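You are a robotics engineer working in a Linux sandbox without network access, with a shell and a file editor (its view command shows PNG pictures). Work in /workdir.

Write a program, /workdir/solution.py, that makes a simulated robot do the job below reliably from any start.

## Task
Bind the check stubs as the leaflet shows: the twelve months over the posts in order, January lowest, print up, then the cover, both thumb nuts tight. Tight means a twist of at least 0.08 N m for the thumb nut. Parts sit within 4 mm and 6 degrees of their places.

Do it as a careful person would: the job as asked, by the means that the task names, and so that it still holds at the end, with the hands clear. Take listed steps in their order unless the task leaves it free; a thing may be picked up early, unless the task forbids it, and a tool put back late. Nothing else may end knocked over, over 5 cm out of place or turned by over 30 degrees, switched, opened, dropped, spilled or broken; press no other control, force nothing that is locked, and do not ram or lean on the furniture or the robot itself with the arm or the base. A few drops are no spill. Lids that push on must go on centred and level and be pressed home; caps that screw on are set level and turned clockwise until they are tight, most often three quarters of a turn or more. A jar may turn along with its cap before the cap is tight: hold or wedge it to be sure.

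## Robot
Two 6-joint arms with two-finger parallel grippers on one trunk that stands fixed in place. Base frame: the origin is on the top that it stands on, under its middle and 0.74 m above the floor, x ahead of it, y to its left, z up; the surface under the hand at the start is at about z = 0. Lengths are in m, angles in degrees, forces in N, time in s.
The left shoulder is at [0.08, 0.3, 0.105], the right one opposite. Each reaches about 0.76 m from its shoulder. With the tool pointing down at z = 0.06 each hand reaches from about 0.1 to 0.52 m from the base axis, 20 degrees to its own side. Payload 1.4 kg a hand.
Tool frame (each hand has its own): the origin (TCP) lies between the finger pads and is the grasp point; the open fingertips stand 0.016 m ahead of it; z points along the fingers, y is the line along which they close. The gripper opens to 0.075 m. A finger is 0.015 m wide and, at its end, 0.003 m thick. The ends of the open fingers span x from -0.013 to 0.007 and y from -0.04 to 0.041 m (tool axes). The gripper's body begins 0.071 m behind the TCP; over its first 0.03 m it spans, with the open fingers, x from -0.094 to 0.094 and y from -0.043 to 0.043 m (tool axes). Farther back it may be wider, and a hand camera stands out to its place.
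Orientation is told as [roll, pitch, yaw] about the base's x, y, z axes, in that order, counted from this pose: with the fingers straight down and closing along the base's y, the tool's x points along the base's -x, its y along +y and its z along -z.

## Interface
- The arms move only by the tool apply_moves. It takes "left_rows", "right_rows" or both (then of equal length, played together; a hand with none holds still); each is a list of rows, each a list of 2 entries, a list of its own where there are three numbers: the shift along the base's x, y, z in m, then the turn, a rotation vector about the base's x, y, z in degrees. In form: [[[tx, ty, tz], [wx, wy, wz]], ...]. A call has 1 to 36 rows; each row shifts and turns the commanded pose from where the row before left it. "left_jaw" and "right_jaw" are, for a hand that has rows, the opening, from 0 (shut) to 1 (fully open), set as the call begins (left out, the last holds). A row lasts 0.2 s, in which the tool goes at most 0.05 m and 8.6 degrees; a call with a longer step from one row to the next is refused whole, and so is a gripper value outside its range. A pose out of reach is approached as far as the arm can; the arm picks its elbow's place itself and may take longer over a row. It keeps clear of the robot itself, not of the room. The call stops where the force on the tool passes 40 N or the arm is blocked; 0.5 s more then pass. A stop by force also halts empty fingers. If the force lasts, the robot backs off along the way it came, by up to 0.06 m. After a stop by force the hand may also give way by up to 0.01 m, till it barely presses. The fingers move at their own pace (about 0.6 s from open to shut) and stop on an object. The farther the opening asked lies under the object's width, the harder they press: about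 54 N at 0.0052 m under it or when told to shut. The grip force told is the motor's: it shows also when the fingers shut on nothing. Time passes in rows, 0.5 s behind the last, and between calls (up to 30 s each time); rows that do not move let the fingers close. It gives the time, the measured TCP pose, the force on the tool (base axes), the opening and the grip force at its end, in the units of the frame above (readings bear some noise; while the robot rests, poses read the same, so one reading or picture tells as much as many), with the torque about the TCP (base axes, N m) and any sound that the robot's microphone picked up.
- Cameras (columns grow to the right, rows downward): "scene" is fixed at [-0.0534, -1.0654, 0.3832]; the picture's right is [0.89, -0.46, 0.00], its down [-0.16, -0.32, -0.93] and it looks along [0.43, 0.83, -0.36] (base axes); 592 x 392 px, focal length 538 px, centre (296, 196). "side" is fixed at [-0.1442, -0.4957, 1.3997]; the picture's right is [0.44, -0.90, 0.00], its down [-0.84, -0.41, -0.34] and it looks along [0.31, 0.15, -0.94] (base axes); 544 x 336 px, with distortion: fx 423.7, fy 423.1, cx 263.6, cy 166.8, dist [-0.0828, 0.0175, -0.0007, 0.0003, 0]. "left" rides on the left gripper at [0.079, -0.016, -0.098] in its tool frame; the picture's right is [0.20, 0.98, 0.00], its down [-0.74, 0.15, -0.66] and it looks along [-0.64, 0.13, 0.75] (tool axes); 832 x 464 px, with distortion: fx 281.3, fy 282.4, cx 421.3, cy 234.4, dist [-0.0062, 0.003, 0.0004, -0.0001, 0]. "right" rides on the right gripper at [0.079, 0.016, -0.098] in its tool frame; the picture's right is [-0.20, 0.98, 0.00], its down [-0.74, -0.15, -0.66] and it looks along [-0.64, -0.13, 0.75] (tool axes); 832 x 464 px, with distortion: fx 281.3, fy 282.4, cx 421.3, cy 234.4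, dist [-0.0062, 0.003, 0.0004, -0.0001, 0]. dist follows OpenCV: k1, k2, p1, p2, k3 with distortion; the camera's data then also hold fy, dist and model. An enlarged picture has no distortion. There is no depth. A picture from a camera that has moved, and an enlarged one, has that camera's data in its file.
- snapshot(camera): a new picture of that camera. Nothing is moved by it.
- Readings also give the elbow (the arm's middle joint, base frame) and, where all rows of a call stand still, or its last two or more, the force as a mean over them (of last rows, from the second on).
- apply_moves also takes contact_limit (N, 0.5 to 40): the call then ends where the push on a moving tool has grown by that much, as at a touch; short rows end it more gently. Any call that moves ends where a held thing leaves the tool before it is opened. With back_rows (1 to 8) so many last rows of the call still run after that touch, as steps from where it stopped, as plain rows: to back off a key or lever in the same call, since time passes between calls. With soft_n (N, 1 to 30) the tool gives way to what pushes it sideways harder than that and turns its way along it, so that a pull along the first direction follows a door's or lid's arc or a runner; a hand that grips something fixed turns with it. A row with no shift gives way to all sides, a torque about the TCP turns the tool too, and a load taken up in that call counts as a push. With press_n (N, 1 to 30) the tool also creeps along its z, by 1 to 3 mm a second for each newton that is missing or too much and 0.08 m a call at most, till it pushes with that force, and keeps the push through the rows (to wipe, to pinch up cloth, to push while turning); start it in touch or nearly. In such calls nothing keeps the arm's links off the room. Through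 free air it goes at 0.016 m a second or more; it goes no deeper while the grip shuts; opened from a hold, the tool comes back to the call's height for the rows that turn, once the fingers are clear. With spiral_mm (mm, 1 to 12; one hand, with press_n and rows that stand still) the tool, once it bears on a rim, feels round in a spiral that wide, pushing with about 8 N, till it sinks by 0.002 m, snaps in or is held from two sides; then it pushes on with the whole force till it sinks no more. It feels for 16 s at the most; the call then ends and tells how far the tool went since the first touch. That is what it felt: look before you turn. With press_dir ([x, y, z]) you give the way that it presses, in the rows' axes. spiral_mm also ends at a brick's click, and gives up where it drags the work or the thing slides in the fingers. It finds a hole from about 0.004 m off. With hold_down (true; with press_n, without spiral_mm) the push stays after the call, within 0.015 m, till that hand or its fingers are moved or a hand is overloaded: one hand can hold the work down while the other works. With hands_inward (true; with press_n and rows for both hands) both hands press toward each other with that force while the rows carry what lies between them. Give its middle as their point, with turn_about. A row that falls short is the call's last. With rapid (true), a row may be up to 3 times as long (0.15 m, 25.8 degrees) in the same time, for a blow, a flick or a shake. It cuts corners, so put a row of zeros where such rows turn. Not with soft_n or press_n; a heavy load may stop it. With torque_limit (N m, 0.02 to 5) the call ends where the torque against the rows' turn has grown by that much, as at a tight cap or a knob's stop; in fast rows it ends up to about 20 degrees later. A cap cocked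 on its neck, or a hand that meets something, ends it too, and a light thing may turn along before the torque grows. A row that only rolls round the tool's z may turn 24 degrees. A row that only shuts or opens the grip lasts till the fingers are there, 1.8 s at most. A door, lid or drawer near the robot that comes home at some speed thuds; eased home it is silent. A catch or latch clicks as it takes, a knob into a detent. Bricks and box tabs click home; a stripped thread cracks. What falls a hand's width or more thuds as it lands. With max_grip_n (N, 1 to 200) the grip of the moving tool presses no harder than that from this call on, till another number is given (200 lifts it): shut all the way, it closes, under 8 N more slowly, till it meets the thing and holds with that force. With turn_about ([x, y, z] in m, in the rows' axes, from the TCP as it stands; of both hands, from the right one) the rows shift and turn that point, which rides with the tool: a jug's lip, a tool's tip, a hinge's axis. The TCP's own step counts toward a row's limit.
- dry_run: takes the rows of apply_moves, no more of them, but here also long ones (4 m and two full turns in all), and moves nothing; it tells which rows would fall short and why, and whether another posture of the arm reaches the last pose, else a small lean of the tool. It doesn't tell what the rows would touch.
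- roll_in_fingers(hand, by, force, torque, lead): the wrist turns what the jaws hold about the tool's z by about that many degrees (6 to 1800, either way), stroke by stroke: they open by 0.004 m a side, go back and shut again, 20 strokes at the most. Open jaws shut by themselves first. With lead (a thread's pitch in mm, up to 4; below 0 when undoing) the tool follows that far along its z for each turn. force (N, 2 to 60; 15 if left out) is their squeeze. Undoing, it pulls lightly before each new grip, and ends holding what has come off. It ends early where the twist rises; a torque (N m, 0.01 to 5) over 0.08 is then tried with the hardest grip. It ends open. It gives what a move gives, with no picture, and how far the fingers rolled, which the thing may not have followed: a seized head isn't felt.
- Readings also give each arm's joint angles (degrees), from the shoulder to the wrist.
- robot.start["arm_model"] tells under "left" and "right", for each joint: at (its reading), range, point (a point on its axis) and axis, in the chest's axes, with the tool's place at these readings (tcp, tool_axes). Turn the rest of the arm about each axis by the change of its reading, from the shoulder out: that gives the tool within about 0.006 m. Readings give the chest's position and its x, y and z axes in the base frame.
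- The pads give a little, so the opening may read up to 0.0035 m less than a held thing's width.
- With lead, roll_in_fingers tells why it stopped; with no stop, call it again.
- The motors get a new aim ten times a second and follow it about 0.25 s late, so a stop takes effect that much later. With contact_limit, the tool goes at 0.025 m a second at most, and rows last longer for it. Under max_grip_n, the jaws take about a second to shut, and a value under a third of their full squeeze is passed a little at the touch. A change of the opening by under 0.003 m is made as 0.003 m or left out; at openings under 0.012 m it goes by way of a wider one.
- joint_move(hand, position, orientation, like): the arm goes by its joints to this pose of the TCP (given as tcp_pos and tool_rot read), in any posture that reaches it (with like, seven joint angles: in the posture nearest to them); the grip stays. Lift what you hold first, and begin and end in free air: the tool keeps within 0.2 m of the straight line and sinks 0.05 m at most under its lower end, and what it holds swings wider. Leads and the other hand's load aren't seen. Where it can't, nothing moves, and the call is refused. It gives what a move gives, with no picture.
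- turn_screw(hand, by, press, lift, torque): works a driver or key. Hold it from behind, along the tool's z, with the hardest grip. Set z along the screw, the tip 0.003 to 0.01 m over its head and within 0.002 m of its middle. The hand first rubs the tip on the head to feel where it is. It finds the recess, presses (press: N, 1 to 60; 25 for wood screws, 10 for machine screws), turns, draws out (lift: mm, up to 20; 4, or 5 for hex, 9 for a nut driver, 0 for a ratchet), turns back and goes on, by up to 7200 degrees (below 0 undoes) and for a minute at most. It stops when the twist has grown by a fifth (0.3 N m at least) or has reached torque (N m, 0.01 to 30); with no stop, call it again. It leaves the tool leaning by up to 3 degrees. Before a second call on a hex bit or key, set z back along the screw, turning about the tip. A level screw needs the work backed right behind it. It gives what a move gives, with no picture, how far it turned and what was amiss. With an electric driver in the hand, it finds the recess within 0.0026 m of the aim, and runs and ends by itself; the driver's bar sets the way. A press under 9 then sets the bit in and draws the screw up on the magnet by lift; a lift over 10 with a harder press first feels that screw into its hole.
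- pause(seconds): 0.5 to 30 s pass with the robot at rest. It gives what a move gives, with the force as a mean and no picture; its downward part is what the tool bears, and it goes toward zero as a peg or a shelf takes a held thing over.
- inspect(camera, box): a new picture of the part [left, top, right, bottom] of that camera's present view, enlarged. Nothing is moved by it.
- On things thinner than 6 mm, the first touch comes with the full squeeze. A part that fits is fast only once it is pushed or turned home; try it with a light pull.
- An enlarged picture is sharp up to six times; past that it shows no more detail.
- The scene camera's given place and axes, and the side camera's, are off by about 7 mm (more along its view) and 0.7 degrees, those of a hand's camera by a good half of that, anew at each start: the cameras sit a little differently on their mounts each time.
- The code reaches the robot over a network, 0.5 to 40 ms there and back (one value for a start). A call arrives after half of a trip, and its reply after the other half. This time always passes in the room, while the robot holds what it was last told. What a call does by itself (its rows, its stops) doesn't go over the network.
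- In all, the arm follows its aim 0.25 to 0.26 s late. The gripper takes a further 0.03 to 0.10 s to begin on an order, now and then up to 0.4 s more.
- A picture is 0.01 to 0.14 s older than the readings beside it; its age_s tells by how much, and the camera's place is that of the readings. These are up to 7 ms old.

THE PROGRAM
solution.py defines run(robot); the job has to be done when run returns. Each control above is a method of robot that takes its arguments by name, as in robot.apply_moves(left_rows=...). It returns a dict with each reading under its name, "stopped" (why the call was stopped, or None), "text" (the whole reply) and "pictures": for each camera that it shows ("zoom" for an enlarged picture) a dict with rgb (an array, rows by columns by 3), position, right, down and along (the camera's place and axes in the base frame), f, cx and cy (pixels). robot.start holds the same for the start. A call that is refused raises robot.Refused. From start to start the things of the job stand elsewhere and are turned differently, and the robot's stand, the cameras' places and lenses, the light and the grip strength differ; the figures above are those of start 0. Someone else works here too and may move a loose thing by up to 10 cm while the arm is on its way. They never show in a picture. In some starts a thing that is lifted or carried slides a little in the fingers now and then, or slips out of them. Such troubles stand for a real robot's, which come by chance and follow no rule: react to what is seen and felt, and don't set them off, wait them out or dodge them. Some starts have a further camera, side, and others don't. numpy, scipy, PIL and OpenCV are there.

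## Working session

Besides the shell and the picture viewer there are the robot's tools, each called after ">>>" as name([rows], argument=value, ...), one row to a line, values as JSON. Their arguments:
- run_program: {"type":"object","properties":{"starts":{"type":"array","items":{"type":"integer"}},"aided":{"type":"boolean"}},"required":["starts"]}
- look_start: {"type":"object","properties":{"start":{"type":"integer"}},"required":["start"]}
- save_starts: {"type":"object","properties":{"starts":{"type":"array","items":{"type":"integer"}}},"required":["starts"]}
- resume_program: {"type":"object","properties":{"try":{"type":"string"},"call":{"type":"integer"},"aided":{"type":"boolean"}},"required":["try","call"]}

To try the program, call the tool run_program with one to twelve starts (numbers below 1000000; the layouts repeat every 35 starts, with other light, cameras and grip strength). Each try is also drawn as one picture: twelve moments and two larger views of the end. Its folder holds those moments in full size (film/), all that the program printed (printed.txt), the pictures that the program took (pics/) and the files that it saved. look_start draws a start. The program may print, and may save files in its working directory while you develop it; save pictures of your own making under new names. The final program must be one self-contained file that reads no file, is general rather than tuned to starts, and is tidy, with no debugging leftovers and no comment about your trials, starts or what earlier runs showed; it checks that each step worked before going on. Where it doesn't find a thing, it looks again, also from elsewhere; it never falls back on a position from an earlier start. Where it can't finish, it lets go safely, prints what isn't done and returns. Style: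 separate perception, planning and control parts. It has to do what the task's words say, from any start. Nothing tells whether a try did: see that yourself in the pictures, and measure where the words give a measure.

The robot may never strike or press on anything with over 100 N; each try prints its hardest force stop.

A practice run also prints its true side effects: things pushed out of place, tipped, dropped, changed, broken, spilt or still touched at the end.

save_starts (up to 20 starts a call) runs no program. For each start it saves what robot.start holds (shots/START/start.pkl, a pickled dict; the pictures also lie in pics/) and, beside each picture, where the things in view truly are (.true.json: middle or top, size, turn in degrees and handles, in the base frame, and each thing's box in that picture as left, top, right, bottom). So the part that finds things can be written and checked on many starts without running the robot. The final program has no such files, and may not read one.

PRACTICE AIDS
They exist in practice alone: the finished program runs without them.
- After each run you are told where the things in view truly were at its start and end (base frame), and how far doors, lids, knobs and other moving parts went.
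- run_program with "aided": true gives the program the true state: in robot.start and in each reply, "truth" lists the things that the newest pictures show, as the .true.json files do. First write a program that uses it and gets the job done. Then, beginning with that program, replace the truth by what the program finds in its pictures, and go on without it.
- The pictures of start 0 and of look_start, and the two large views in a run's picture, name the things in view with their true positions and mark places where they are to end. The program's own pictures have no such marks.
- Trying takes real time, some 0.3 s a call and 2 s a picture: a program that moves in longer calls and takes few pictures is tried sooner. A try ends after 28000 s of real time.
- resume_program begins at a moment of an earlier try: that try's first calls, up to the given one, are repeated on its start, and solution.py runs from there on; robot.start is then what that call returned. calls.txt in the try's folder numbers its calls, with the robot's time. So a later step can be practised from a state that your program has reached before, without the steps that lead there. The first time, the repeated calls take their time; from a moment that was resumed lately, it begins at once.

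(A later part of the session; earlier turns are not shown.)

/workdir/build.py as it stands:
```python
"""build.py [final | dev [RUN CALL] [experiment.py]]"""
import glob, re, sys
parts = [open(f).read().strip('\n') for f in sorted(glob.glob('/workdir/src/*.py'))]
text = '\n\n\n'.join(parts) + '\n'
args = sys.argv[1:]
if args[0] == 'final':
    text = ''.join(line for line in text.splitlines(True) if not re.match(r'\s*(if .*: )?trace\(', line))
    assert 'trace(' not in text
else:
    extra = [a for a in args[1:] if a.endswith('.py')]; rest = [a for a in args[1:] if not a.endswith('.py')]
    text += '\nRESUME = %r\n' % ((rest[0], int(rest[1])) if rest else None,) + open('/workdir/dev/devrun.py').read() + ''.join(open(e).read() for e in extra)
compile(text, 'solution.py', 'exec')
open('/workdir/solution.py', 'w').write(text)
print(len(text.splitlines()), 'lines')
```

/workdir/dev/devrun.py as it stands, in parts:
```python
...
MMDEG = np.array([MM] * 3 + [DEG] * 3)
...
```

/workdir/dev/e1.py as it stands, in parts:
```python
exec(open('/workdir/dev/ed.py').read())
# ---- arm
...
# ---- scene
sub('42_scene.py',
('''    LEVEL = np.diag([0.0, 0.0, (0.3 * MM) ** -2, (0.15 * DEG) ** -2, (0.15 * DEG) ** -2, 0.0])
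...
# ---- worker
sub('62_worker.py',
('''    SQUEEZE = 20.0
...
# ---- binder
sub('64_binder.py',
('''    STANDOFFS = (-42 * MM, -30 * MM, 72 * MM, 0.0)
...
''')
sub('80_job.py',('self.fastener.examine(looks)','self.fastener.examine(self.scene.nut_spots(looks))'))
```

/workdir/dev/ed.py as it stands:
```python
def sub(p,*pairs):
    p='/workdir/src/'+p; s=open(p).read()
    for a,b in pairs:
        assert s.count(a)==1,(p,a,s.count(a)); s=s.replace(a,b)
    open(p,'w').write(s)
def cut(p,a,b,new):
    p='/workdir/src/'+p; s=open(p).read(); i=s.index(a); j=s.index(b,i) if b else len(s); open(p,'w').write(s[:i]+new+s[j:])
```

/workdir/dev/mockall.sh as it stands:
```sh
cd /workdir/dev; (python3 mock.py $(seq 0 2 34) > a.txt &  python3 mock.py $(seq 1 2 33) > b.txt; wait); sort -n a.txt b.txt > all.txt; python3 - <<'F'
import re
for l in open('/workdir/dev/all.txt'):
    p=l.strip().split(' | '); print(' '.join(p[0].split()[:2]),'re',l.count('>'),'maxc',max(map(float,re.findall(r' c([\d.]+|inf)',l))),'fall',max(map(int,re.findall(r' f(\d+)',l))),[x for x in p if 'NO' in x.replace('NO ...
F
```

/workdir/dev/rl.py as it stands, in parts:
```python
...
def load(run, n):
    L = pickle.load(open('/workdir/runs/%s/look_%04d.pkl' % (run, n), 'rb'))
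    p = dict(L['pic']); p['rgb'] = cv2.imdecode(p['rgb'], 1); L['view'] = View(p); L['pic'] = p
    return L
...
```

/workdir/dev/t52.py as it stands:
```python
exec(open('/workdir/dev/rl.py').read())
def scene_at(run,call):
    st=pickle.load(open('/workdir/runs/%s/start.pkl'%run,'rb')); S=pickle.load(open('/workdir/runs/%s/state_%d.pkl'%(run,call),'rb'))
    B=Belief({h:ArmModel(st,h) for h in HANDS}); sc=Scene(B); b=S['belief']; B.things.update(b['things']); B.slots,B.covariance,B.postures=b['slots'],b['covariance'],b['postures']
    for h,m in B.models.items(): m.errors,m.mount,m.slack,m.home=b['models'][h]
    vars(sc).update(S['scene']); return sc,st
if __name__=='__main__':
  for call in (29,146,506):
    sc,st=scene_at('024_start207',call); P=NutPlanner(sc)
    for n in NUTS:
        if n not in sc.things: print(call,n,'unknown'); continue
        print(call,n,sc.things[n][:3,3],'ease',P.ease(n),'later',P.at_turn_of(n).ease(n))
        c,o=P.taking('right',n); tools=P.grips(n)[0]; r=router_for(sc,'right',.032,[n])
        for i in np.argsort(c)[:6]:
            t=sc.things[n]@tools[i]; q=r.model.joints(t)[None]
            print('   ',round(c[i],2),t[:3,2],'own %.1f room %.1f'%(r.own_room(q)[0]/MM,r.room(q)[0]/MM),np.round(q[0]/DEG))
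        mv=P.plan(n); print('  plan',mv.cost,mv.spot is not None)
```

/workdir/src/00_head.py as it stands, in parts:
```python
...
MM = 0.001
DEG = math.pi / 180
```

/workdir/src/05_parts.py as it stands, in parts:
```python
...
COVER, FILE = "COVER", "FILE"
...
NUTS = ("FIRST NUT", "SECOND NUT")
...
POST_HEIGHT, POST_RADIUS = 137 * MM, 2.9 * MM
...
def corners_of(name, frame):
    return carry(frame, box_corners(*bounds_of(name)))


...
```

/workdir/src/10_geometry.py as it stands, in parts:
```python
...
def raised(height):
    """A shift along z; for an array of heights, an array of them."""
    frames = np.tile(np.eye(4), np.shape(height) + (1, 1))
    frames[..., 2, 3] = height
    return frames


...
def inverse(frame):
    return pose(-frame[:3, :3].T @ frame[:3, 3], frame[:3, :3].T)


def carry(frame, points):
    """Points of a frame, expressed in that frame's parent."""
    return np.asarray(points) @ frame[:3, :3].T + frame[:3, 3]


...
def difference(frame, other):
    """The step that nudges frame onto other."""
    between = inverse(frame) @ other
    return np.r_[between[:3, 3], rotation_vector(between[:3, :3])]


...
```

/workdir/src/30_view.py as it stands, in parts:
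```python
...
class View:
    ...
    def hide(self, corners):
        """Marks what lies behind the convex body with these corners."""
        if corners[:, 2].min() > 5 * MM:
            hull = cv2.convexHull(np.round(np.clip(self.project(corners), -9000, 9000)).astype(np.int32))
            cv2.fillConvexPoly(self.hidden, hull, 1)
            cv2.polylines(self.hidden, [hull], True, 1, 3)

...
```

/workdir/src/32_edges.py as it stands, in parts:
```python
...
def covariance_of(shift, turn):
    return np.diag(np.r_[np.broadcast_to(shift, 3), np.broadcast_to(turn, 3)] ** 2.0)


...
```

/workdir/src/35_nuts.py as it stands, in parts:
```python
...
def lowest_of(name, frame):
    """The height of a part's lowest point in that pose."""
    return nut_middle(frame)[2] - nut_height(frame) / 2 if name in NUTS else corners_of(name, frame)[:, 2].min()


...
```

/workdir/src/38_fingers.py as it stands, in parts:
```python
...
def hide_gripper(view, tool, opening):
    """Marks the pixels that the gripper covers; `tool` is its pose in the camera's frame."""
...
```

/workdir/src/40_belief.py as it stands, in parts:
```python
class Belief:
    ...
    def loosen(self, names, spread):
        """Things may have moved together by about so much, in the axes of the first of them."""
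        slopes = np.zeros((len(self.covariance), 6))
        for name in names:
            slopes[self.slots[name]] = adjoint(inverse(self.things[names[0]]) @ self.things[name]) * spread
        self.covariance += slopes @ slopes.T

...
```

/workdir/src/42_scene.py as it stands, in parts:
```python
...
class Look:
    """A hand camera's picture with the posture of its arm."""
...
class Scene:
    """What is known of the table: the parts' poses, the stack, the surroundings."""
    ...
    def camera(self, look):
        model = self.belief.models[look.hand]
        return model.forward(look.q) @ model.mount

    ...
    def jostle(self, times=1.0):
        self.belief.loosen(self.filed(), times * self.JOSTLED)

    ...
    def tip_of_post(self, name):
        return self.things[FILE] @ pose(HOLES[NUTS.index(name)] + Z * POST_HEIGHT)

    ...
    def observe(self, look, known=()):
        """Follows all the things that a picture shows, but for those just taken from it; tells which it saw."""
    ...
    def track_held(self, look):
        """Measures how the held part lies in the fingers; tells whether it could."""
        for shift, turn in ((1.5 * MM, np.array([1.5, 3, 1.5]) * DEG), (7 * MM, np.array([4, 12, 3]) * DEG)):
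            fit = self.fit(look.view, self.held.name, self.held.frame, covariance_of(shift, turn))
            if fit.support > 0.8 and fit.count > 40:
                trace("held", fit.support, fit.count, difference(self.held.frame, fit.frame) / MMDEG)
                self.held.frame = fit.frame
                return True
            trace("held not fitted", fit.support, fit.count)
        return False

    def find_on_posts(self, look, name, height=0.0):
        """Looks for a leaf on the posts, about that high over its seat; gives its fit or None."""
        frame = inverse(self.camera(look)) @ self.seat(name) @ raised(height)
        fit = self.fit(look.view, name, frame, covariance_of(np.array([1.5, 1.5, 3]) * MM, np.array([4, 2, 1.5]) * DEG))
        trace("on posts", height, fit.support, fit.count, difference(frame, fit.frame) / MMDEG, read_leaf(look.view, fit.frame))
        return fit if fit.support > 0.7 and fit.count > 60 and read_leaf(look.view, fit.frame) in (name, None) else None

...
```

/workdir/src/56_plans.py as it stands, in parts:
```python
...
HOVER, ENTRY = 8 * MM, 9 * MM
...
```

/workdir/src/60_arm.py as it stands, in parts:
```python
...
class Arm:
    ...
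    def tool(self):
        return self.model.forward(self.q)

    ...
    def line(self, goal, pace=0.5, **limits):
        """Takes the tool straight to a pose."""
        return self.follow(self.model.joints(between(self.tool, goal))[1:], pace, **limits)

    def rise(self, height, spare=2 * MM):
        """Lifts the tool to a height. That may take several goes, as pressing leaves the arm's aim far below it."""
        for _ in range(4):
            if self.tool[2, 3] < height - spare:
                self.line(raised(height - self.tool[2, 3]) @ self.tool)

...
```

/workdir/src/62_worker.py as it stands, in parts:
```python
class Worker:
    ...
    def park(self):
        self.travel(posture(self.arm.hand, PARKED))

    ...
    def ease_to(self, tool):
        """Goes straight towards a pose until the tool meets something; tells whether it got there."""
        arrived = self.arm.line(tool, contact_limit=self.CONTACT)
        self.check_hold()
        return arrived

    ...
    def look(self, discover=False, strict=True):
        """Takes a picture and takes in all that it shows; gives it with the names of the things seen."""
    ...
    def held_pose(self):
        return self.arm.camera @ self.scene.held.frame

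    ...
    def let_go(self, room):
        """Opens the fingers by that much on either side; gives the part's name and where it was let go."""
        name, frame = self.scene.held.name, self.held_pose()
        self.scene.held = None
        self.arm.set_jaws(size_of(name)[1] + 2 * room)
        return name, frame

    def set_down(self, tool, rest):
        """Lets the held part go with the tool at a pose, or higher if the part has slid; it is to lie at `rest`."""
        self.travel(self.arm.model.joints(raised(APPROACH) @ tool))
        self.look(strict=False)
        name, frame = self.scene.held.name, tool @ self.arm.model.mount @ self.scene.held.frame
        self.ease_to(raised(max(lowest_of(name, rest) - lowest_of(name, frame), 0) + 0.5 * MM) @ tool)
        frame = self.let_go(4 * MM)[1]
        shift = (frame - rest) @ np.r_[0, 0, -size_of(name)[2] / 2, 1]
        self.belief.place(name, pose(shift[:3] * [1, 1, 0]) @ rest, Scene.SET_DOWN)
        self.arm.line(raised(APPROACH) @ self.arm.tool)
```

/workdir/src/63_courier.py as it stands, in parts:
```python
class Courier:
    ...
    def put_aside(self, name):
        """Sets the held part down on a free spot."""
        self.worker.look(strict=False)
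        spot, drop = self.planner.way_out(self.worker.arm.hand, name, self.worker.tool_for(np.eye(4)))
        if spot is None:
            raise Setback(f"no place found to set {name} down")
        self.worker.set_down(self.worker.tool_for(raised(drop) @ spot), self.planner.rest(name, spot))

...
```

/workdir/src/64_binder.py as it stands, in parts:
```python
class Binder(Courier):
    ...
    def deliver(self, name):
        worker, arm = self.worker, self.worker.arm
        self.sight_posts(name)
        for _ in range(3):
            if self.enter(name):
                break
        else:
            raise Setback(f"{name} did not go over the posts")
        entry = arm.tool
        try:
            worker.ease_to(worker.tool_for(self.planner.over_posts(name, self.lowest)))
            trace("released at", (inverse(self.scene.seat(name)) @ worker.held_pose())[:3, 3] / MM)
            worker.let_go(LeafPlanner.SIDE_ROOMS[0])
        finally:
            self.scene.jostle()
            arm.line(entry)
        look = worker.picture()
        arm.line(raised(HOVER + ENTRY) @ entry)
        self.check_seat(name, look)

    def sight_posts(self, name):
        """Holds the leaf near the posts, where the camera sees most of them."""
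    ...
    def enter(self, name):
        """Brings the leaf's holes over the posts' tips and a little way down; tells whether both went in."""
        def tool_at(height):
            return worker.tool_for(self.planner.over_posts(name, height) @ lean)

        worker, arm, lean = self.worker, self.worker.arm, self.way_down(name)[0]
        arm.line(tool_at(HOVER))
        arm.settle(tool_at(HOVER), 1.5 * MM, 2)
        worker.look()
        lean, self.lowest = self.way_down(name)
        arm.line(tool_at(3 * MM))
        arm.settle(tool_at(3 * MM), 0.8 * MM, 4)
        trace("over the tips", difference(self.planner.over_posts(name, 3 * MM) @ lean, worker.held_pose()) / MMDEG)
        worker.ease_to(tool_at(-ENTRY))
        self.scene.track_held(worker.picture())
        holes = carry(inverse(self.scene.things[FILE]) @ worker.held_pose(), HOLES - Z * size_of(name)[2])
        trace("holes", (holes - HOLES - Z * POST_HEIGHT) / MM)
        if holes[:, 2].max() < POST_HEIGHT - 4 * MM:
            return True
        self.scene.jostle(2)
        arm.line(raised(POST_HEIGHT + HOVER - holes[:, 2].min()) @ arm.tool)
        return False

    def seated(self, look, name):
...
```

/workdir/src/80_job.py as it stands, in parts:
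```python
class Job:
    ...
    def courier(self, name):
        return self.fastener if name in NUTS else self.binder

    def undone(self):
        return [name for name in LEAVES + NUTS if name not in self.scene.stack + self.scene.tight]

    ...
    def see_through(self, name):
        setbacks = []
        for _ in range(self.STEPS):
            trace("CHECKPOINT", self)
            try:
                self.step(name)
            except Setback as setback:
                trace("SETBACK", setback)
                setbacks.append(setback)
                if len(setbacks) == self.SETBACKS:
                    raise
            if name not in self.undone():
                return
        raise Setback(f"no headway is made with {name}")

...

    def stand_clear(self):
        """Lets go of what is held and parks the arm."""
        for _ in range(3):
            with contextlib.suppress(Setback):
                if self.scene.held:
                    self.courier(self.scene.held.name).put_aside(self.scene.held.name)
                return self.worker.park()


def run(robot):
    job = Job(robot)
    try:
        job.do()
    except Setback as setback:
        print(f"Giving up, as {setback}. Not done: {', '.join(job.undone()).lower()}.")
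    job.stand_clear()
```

```bash
cd /workdir; cat > /tmp/e.py <<'F'
exec(open('/workdir/dev/ed.py').read())
cut('42_scene.py','        for shift, turn in ((1.5 * MM, np.array([1.5, 3, 1.5]) * DEG)','    def find_on_posts','''        name, frame = self.held.name, self.held.frame
        fit = self.fit(look.view, name, frame, covariance_of(1.5 * MM, np.array([1.5, 3, 1.5]) * DEG))
        if fit.support < 0.82 or fit.count < 50:
            slid = self.fit(look.view, name, frame, covariance_of(7 * MM, np.array([4, 12, 3]) * DEG))
            fit = max(fit, slid, key=lambda fit: fit.support * fit.count)
        trace("held", fit.support, fit.count, difference(frame, fit.frame) / MMDEG)
        if fit.support < (0.78 if name in NUTS else 0.68) or fit.count < 40:
            return False
        self.held.frame = fit.frame
        return True

''')
sub('64_binder.py',
('''        self.sight_posts(name)
        for _ in range(3):
            if self.enter(name):
''','''        for _ in range(3):
            self.sight_posts(name)
            if self.enter(name):
'''),
('''        self.scene.jostle(2)
        arm.line(raised(POST_HEIGHT + HOVER - holes[:, 2].min()) @ arm.tool)
''','''        self.scene.jostle(2)
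        self.scene.belief.loosen([FILE], 2 * Scene.JOSTLED)
        arm.rise(arm.tool[2, 3] + POST_HEIGHT + HOVER - holes[:, 2].min())
'''))
sub('62_worker.py',
('''    def set_down(self, tool, rest):''','''    def lay_down(self):
        """Lowers the held part straight down until it meets something, and lets it go there."""
        start = self.arm.tool
        self.ease_to(raised(-lowest_of(self.scene.held.name, self.held_pose())) @ start)
        self.let_go(4 * MM)
        self.arm.rise(start[2, 3])

    def set_down(self, tool, rest):'''))
cut('80_job.py','    def stand_clear','def run(robot)','''    def stand_clear(self):
        """Lets go of what is held, on a free spot if there is one, and parks the arm."""
        with contextlib.suppress(Exception):
            if self.scene.held:
                self.courier(self.scene.held.name).put_aside(self.scene.held.name)
        for _ in range(3):
            with contextlib.suppress(Setback):
                if self.scene.held:
                    self.worker.lay_down()
                return self.worker.park()


''')
sub('80_job.py',
('''            except Setback as setback:
                trace("SETBACK", setback)
''','''            except Exception as setback:
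                trace("SETBACK", setback, "" if isinstance(setback, Setback) else traceback.format_exc())
'''),
('''    except Setback as setback:
        print(f"Giving up, as {setback}. Not done: {', '.join(job.undone()).lower()}.")''',
'''    except Exception as setback:
        print(f"Giving up: {setback}. Not done: {', '.join(job.undone()).lower()}.")'''))
F
python3 /tmp/e.py; tail -32 src/80_job.py; cat dev/ed.py; cat > dev/t53.py <<'F'
exec(open('/workdir/dev/t52.py').read().split("if __name__")[0])
for extra in (0,2):
    sc,st=scene_at('024_start207',140); L=load('024_start207',141); 
    def trace(*a): print('  ',*a)
    if extra: sc.belief.loosen([FILE],extra*Scene.JOSTLED)
    hide_gripper(L['view'],inverse(L['mount']),L['opening']); L['view'].hide(corners_of(*L['held']))
    before=sc.tip_of_post(NUTS[0])[:3,3].copy(); cam=sc.camera(Look(L['hand'],L['q'],L['view']))
    b=carry(inverse(cam),before); sc.observe(Look(L['hand'],L['q'],L['view'])); cam=sc.camera(Look(L['hand'],L['q'],L['view']))
    print(extra,'tip moved',cam[:3,:3]@(carry(inverse(cam),sc.tip_of_post(NUTS[0])[:3,3])-b)/MM)
F
python3 dev/t53.py; bash dev/mockall.sh | awk '{print}' | cut -c1-120
```

```text
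            move = part != name and self.courier(part).planner.precaution(part)
            if move:
                return part, move
        move = self.courier(name).planner.plan(name)
        if move.grip:
            return name, move
        for part in self.courier(name).planner.hindrances(name):
            move = self.courier(part).planner.detour(part)
            if move.grip:
                return part, move
        self.scene.lose(name)
        raise Setback(f"no grip found for {name}")

    def stand_clear(self):
        """Lets go of what is held, on a free spot if there is one, and parks the arm."""
            if self.scene.held:
                self.courier(self.scene.held.name).put_aside(self.scene.held.name)
        for _ in range(3):
            with contextlib.suppress(Setback):
                if self.scene.held:
                    self.worker.lay_down()
                return self.worker.park()


def run(robot):
    job = Job(robot)
    try:
        job.do()
    except Exception as setback:
        print(f"Giving up: {setback}. Not done: {', '.join(job.undone()).lower()}.")
    job.stand_clear()
def sub(p,*pairs):
    p='/workdir/src/'+p; s=open(p).read()
    for a,b in pairs:
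        assert s.count(a)==1,(p,a,s.count(a)); s=s.replace(a,b)
    open(p,'w').write(s)
def cut(p,a,b,new):
    p='/workdir/src/'+p; s=open(p).read(); i=s.index(a); j=s.index(b,i) if b else len(s); open(p,'w').write(s[:i]+new+s[j:])
   follow JANUARY True 0.8804347826086957 81 [-0.5821  0.017  -0.6568 -0.008   0.1086 -0.0247] 0.8596759276234752
   follow FILE False 0.8648648648648649 128 [ 0.9905 -1.3607  0.7639  0.2545 -0.3463  0.2192] 39.629829946539736
0 tip moved [-0.363   0.4012 -0.5415]
   follow JANUARY True 0.8804347826086957 81 [-0.5821  0.017  -0.6568 -0.008   0.1086 -0.0247] 0.8596759276234752
   follow FILE True 0.8639455782312925 127 [ 1.0134 -1.3638  0.7344  0.2609 -0.3561  0.2296] 7.6101482688256334
2 tip moved [-2.1182  0.4645 -0.2897]
0 8s re 1 maxc 3.7 fall 62 []
1 10s re 2 maxc 3.0 fall 55 ['1 10s EARLY COV r-1 a-15 u-10 >']
2 10s re 1 maxc 1.9 fall 74 []
3 12s re 2 maxc 1.1 fall 62 []
4 9s re 1 maxc 2.4 fall 55 ['COV SLID> l+1 a-30 u-5 c0.2 f2']
5 8s re 0 maxc 2.8 fall 62 []
6 8s re 0 maxc 1.9 fall 62 []
7 9s re 1 maxc 0.7 fall 55 []
8 13s re 3 maxc 2.9 fall 60 ['8 13s EARLY COV r+1 a-20 u37 >']
9 11s re 2 maxc 4.0 fall 60 []
10 11s re 2 maxc 1.3 fall 55 ['MAY SLID> l+1 a-25 u-5 c0.1 f30']
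11 8s re 1 maxc 2.9 fall 60 ['11 8s EARLY COV l+1 a-5 u26 >']
12 7s re 0 maxc 2.1 fall 55 []
13 7s re 0 maxc 1.4 fall 60 []
14 10s re 2 maxc 0.9 fall 55 []
15 14s re 6 maxc 3.4 fall 55 []
16 8s re 0 maxc 2.8 fall 55 []
17 10s re 2 maxc 1.8 fall 60 ['17 10s EARLY OCT l+1 a20 u32 >', 'EARLY FIR l l-10 >']
18 11s re 2 maxc 0.9 fall 55 []
19 15s re 4 maxc 1.9 fall 74 ['COV SLID> l+1 a-35 u-6 c0.4 f2']
20 12s re 2 maxc 2.3 fall 62 []
21 7s re 0 maxc 3.5 fall 62 []
22 7s re 0 maxc 2.8 fall 62 []
23 7s re 0 maxc 1.8 fall 55 []
24 6s re 0 maxc 3.6 fall 80 []
25 9s re 1 maxc 2.9 fall 60 []
26 10s re 2 maxc 0.9 fall 60 []
27 7s re 1 maxc 1.0 fall 55 []
28 7s re 1 maxc 0.7 fall 55 []
29 10s re 3 maxc 1.1 fall 60 ['MAY SLID> r-1 a-20 u4 c0.8 f24', 'JUL SLID> r-1 a-20 u4 c0.0 f1']
30 7s re 1 maxc 1.7 fall 55 []
31 8s re 1 maxc 1.0 fall 62 []
32 8s re 1 maxc 1.9 fall 74 []
33 9s re 2 maxc 1.9 fall 74 []
34 11s re 3 maxc 1.9 fall 74 []
```

```bash
cd /workdir; for f in runs/02[2-4]_start*/trace.txt; do awk -v f=$f '/^#[0-9]+ /{n=$1} /^follow FILE False/ && $4>0.76 && $5>90 {print substr(f,6,12), n, $0}' $f; done | cut -c1-130 | head -70
```

```text
022_start141 #28 follow FILE False 0.83 195 [ 0.55  0.19 -0.67 -1.71  0.3   0.54] 104
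022_start141 #32 follow FILE False 0.819 253 [-2.09 -2.   -2.03 -0.19  0.3  -0.06] 100
022_start141 #43 follow FILE False 0.814 254 [-2.03 -2.41 -1.88 -0.25  0.35 -0.13] 60
022_start141 #174 follow FILE False 0.952 138 [ 3.38  0.93  0.31  0.09  0.2  -0.01] 32.2
022_start141 #191 follow FILE False 0.922 106 [ 1.39 -1.42 -0.17  0.05 -0.02 -0.15] 51.7
022_start141 #769 follow FILE False 1 92 [-1.38  0.08 -0.94 -0.14 -0.05 -1.26] 40
022_start148 #108 follow FILE False 0.898 177 [ 17.28 -17.28  -1.39  -1.19  -0.8   17.25] 98.2
022_start148 #114 follow FILE False 0.773 265 [-0.88 -1.57 -2.99 -0.51  0.63 -1.13] 43.2
022_start148 #134 follow FILE False 0.853 110 [-2.3  -0.03  0.39 -0.2   0.23 -0.44] 75.3
022_start148 #445 follow FILE False 0.772 152 [ 4.03 -3.22 -0.89 -0.03 -0.13 -1.05] 50.9
022_start148 #504 follow FILE False 0.846 104 [-1.45  2.37 -1.67 -0.93  0.04  0.33] 50
022_start148 #506 follow FILE False 0.968 121 [-1.25  2.43 -1.23 -0.95  0.39  0.32] 66.8
022_start148 #513 follow FILE False 0.92 115 [-1.6   2.39 -1.94 -0.86 -0.17  0.39] 48.2
022_start148 #747 follow FILE False 0.831 108 [-2.09  0.97 -2.81  0.    0.01 -0.13] 43.2
022_start148 #751 follow FILE False 0.792 95 [-1.69  0.88 -1.8   0.07 -0.06 -0.12] 30.5
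022_start148 #780 follow FILE False 0.991 111 [-1.19  0.01 -0.56 -0.1  -0.37 -1.46] 77.4
022_start148 #799 follow FILE False 0.982 109 [-1.41  0.02 -0.53 -0.14 -0.09 -1.21] 64.8
022_start148 #818 follow FILE False 0.928 103 [-1.43  0.24 -0.5  -0.08 -0.01 -1.26] 71.8
022_start148 #840 follow FILE False 0.955 106 [-1.42  0.17 -0.53 -0.09 -0.03 -1.12] 58.7
022_start148 #861 follow FILE False 0.907 98 [-1.6   0.22 -0.51 -0.06  0.08 -1.07] 57.4
022_start148 #886 follow FILE False 0.991 113 [-1.47  0.46 -0.92  0.03 -0.3  -0.84] 41.2
022_start150 #32 follow FILE False 0.872 239 [-21.36  -0.75  -7.43  -0.3    0.94  -0.14] 143
022_start150 #34 follow FILE False 0.86 190 [-12.29  -1.19  -3.55   0.34   0.25  -1.22] 45.3
022_start150 #41 follow FILE False 0.913 179 [-10.82  -1.31  -3.83  -0.89   0.37  -0.23] 31.1
022_start150 #46 follow FILE False 0.851 120 [-0.63  0.86 -3.97 -0.18  0.01  0.4 ] 40.8
022_start151 #46 follow FILE False 0.867 176 [-0.01  2.03 -2.96 -0.19 -0.   -0.25] 51
022_start154 #25 follow FILE False 0.81 307 [ 2.1   0.42  0.68 -1.3  -0.18 -0.09] 36.7
022_start154 #335 follow FILE False 0.803 102 [ 1.36 -0.15  0.71 -0.11 -0.72 -0.66] 54
022_start155 #32 follow FILE False 0.79 233 [ 1.45 -3.15 -1.54  0.12 -0.6   1.08] 52.6
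022_start155 #34 follow FILE False 0.764 188 [ 1.27 -3.03 -1.17  0.05 -0.59  1.06] 39.6
022_start155 #43 follow FILE False 0.85 170 [ 1.83 -2.53 -1.23  0.18 -0.92  1.55] 67.1
022_start155 #322 follow FILE False 0.799 131 [-3.92 -2.3  -2.36 -0.49  0.33  0.17] 93.1
022_start155 #324 follow FILE False 0.811 107 [-4.11 -2.15 -2.17 -0.45  0.13  0.03] 83.6
022_start155 #770 follow FILE False 0.917 144 [ 0.05 -2.59 -1.29  0.01 -0.2  -0.01] 51.2
022_start155 #774 follow FILE False 0.838 124 [ 0.21 -2.43 -0.87 -0.31 -0.41  0.03] 38.4
022_start155 #782 follow FILE False 0.858 127 [ 0.4  -2.35 -0.82 -0.26 -0.59  0.06] 32.7
022_start155 #812 follow FILE False 0.81 119 [-1.87 -0.81  1.64  0.26  0.9  -0.33] 36.7
022_start155 #856 follow FILE False 0.789 116 [-2.21  0.35  0.41  0.63  0.6  -0.3 ] 35.4
022_start155 #868 follow FILE False 0.876 92 [-0.55  1.91 -0.06  0.53  0.12  0.08] 49.6
022_start155 #949 follow FILE False 0.876 92 [-0.93  2.13 -0.08  0.57  0.19  0.05] 75.8
022_start155 #1030 follow FILE False 0.876 92 [-1.23  2.04 -0.07  0.54  0.25  0.03] 84.7
022_start155 #1110 follow FILE False 0.876 92 [-1.03  1.86 -0.04  0.48  0.21 -0.06] 66.2
022_start157 #33 follow FILE False 0.843 145 [ 1.75  1.57 -1.71 -0.16  0.34 -0.23] 52.4
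022_start157 #35 follow FILE False 0.808 122 [ 1.36  1.2  -1.1  -0.18  0.28 -0.32] 39.5
022_start157 #40 follow FILE False 0.838 145 [ 1.69  1.49 -1.67 -0.17  0.27 -0.27] 46.7
022_start157 #42 follow FILE False 0.79 211 [ 0.24  1.24 -1.3  -0.99 -0.42 -0.17] 72.4
022_start157 #175 follow FILE False 0.814 214 [-0.23  1.33 -1.22  0.6  -0.19  0.04] 56.8
022_start157 #178 follow FILE False 0.831 152 [ 0.81  1.18  0.19  0.3  -0.23  0.14] 31.3
022_start157 #180 follow FILE False 0.9 126 [0.32 1.36 0.02 0.21 0.11 0.44] 32.7
022_start157 #189 follow FILE False 0.908 99 [-1.59 -0.04  0.4   0.09  0.03 -0.51] 35.6
022_start157 #216 follow FILE False 0.873 186 [-1.    0.04 -0.21 -0.47  0.42  0.81] 33.4
022_start157 #291 follow FILE False 0.887 94 [ 0.1  -1.32 -0.09  0.27 -0.2   0.57] 34.9
022_start157 #349 follow FILE False 0.91 152 [ 0.5   0.46  0.34  0.58 -0.81  0.44] 32.3
022_start157 #760 follow FILE False 0.935 101 [-1.84  1.65 -2.11  0.22  0.35 -0.01] 32.4
022_start157 #766 follow FILE False 0.914 117 [-2.07  1.53 -2.06  0.34  0.25  0.12] 34.9
022_start157 #791 follow FILE False 0.958 113 [-2.67  2.44 -2.84  0.29  0.49 -0.49] 70.9
022_start157 #811 follow FILE False 0.955 126 [-2.35  2.14 -2.73  0.27  0.41 -0.54] 59.5
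022_start157 #828 follow FILE False 0.898 115 [-2.44  2.25 -2.38  0.39  0.38 -0.57] 61.1
022_start157 #847 follow FILE False 0.958 115 [-2.53  2.19 -2.82  0.26  0.55 -0.53] 60.4
022_start157 #864 follow FILE False 0.917 110 [-2.16  2.08 -2.38  0.3   0.36 -0.52] 50.6
022_start157 #884 follow FILE False 0.938 122 [-2.31  2.07 -2.71  0.15  0.43 -0.57] 57.8
022_start159 #25 follow FILE False 0.803 245 [ 1.72  2.26 -2.12 -0.62 -0.07 -0.23] 48.7
022_start159 #73 follow FILE False 0.811 137 [ 1.7  -0.8   0.14 -0.05 -0.18  0.18] 30.5
022_start159 #752 follow FILE False 0.973 108 [-0.48 -0.45 -1.6  -0.99  0.59 -0.06] 31.8
022_start160 #314 follow FILE False 0.773 119 [-1.78  4.66 -1.48  0.33  0.01  0.18] 34
022_start160 #322 follow FILE False 0.811 103 [-0.61  3.08 -1.3   0.01  0.17  0.18] 38.3
022_start160 #385 follow FILE False 0.882 120 [-3.39  0.15 -0.27 -0.03 -0.38  0.14] 30.1
022_start167 #255 follow FILE False 0.893 176 [ 0.08  0.34  0.8   0.6  -0.22 -0.11] 34.8
022_start169 #25 follow FILE False 0.81 102 [-0.75  2.59 -2.86 -0.24 -0.4   0.22] 45.4
022_start169 #28 follow FILE False 0.837 180 [ 1.41  1.8  -0.99 -1.1   0.07  0.18] 37
```

```bash
cd /workdir; for f in runs/024_start*/trace.txt; do grep "^holes" $f | tr -d '[]' | awk -v f=$f '{m=($4>$7)?$4:$7; if(m>-4)b++; n++} END{print substr(f,6,12), n, b+0}'; done; python3 build.py dev
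```

```text
024_start177 13 0
024_start179 13 0
024_start182 13 0
024_start184 13 0
024_start185 14 1
024_start190 13 0
024_start193 14 1
024_start194 13 0
024_start199 16 3
024_start201 13 0
024_start207 17 4
024_start209 13 0
2909 lines
```

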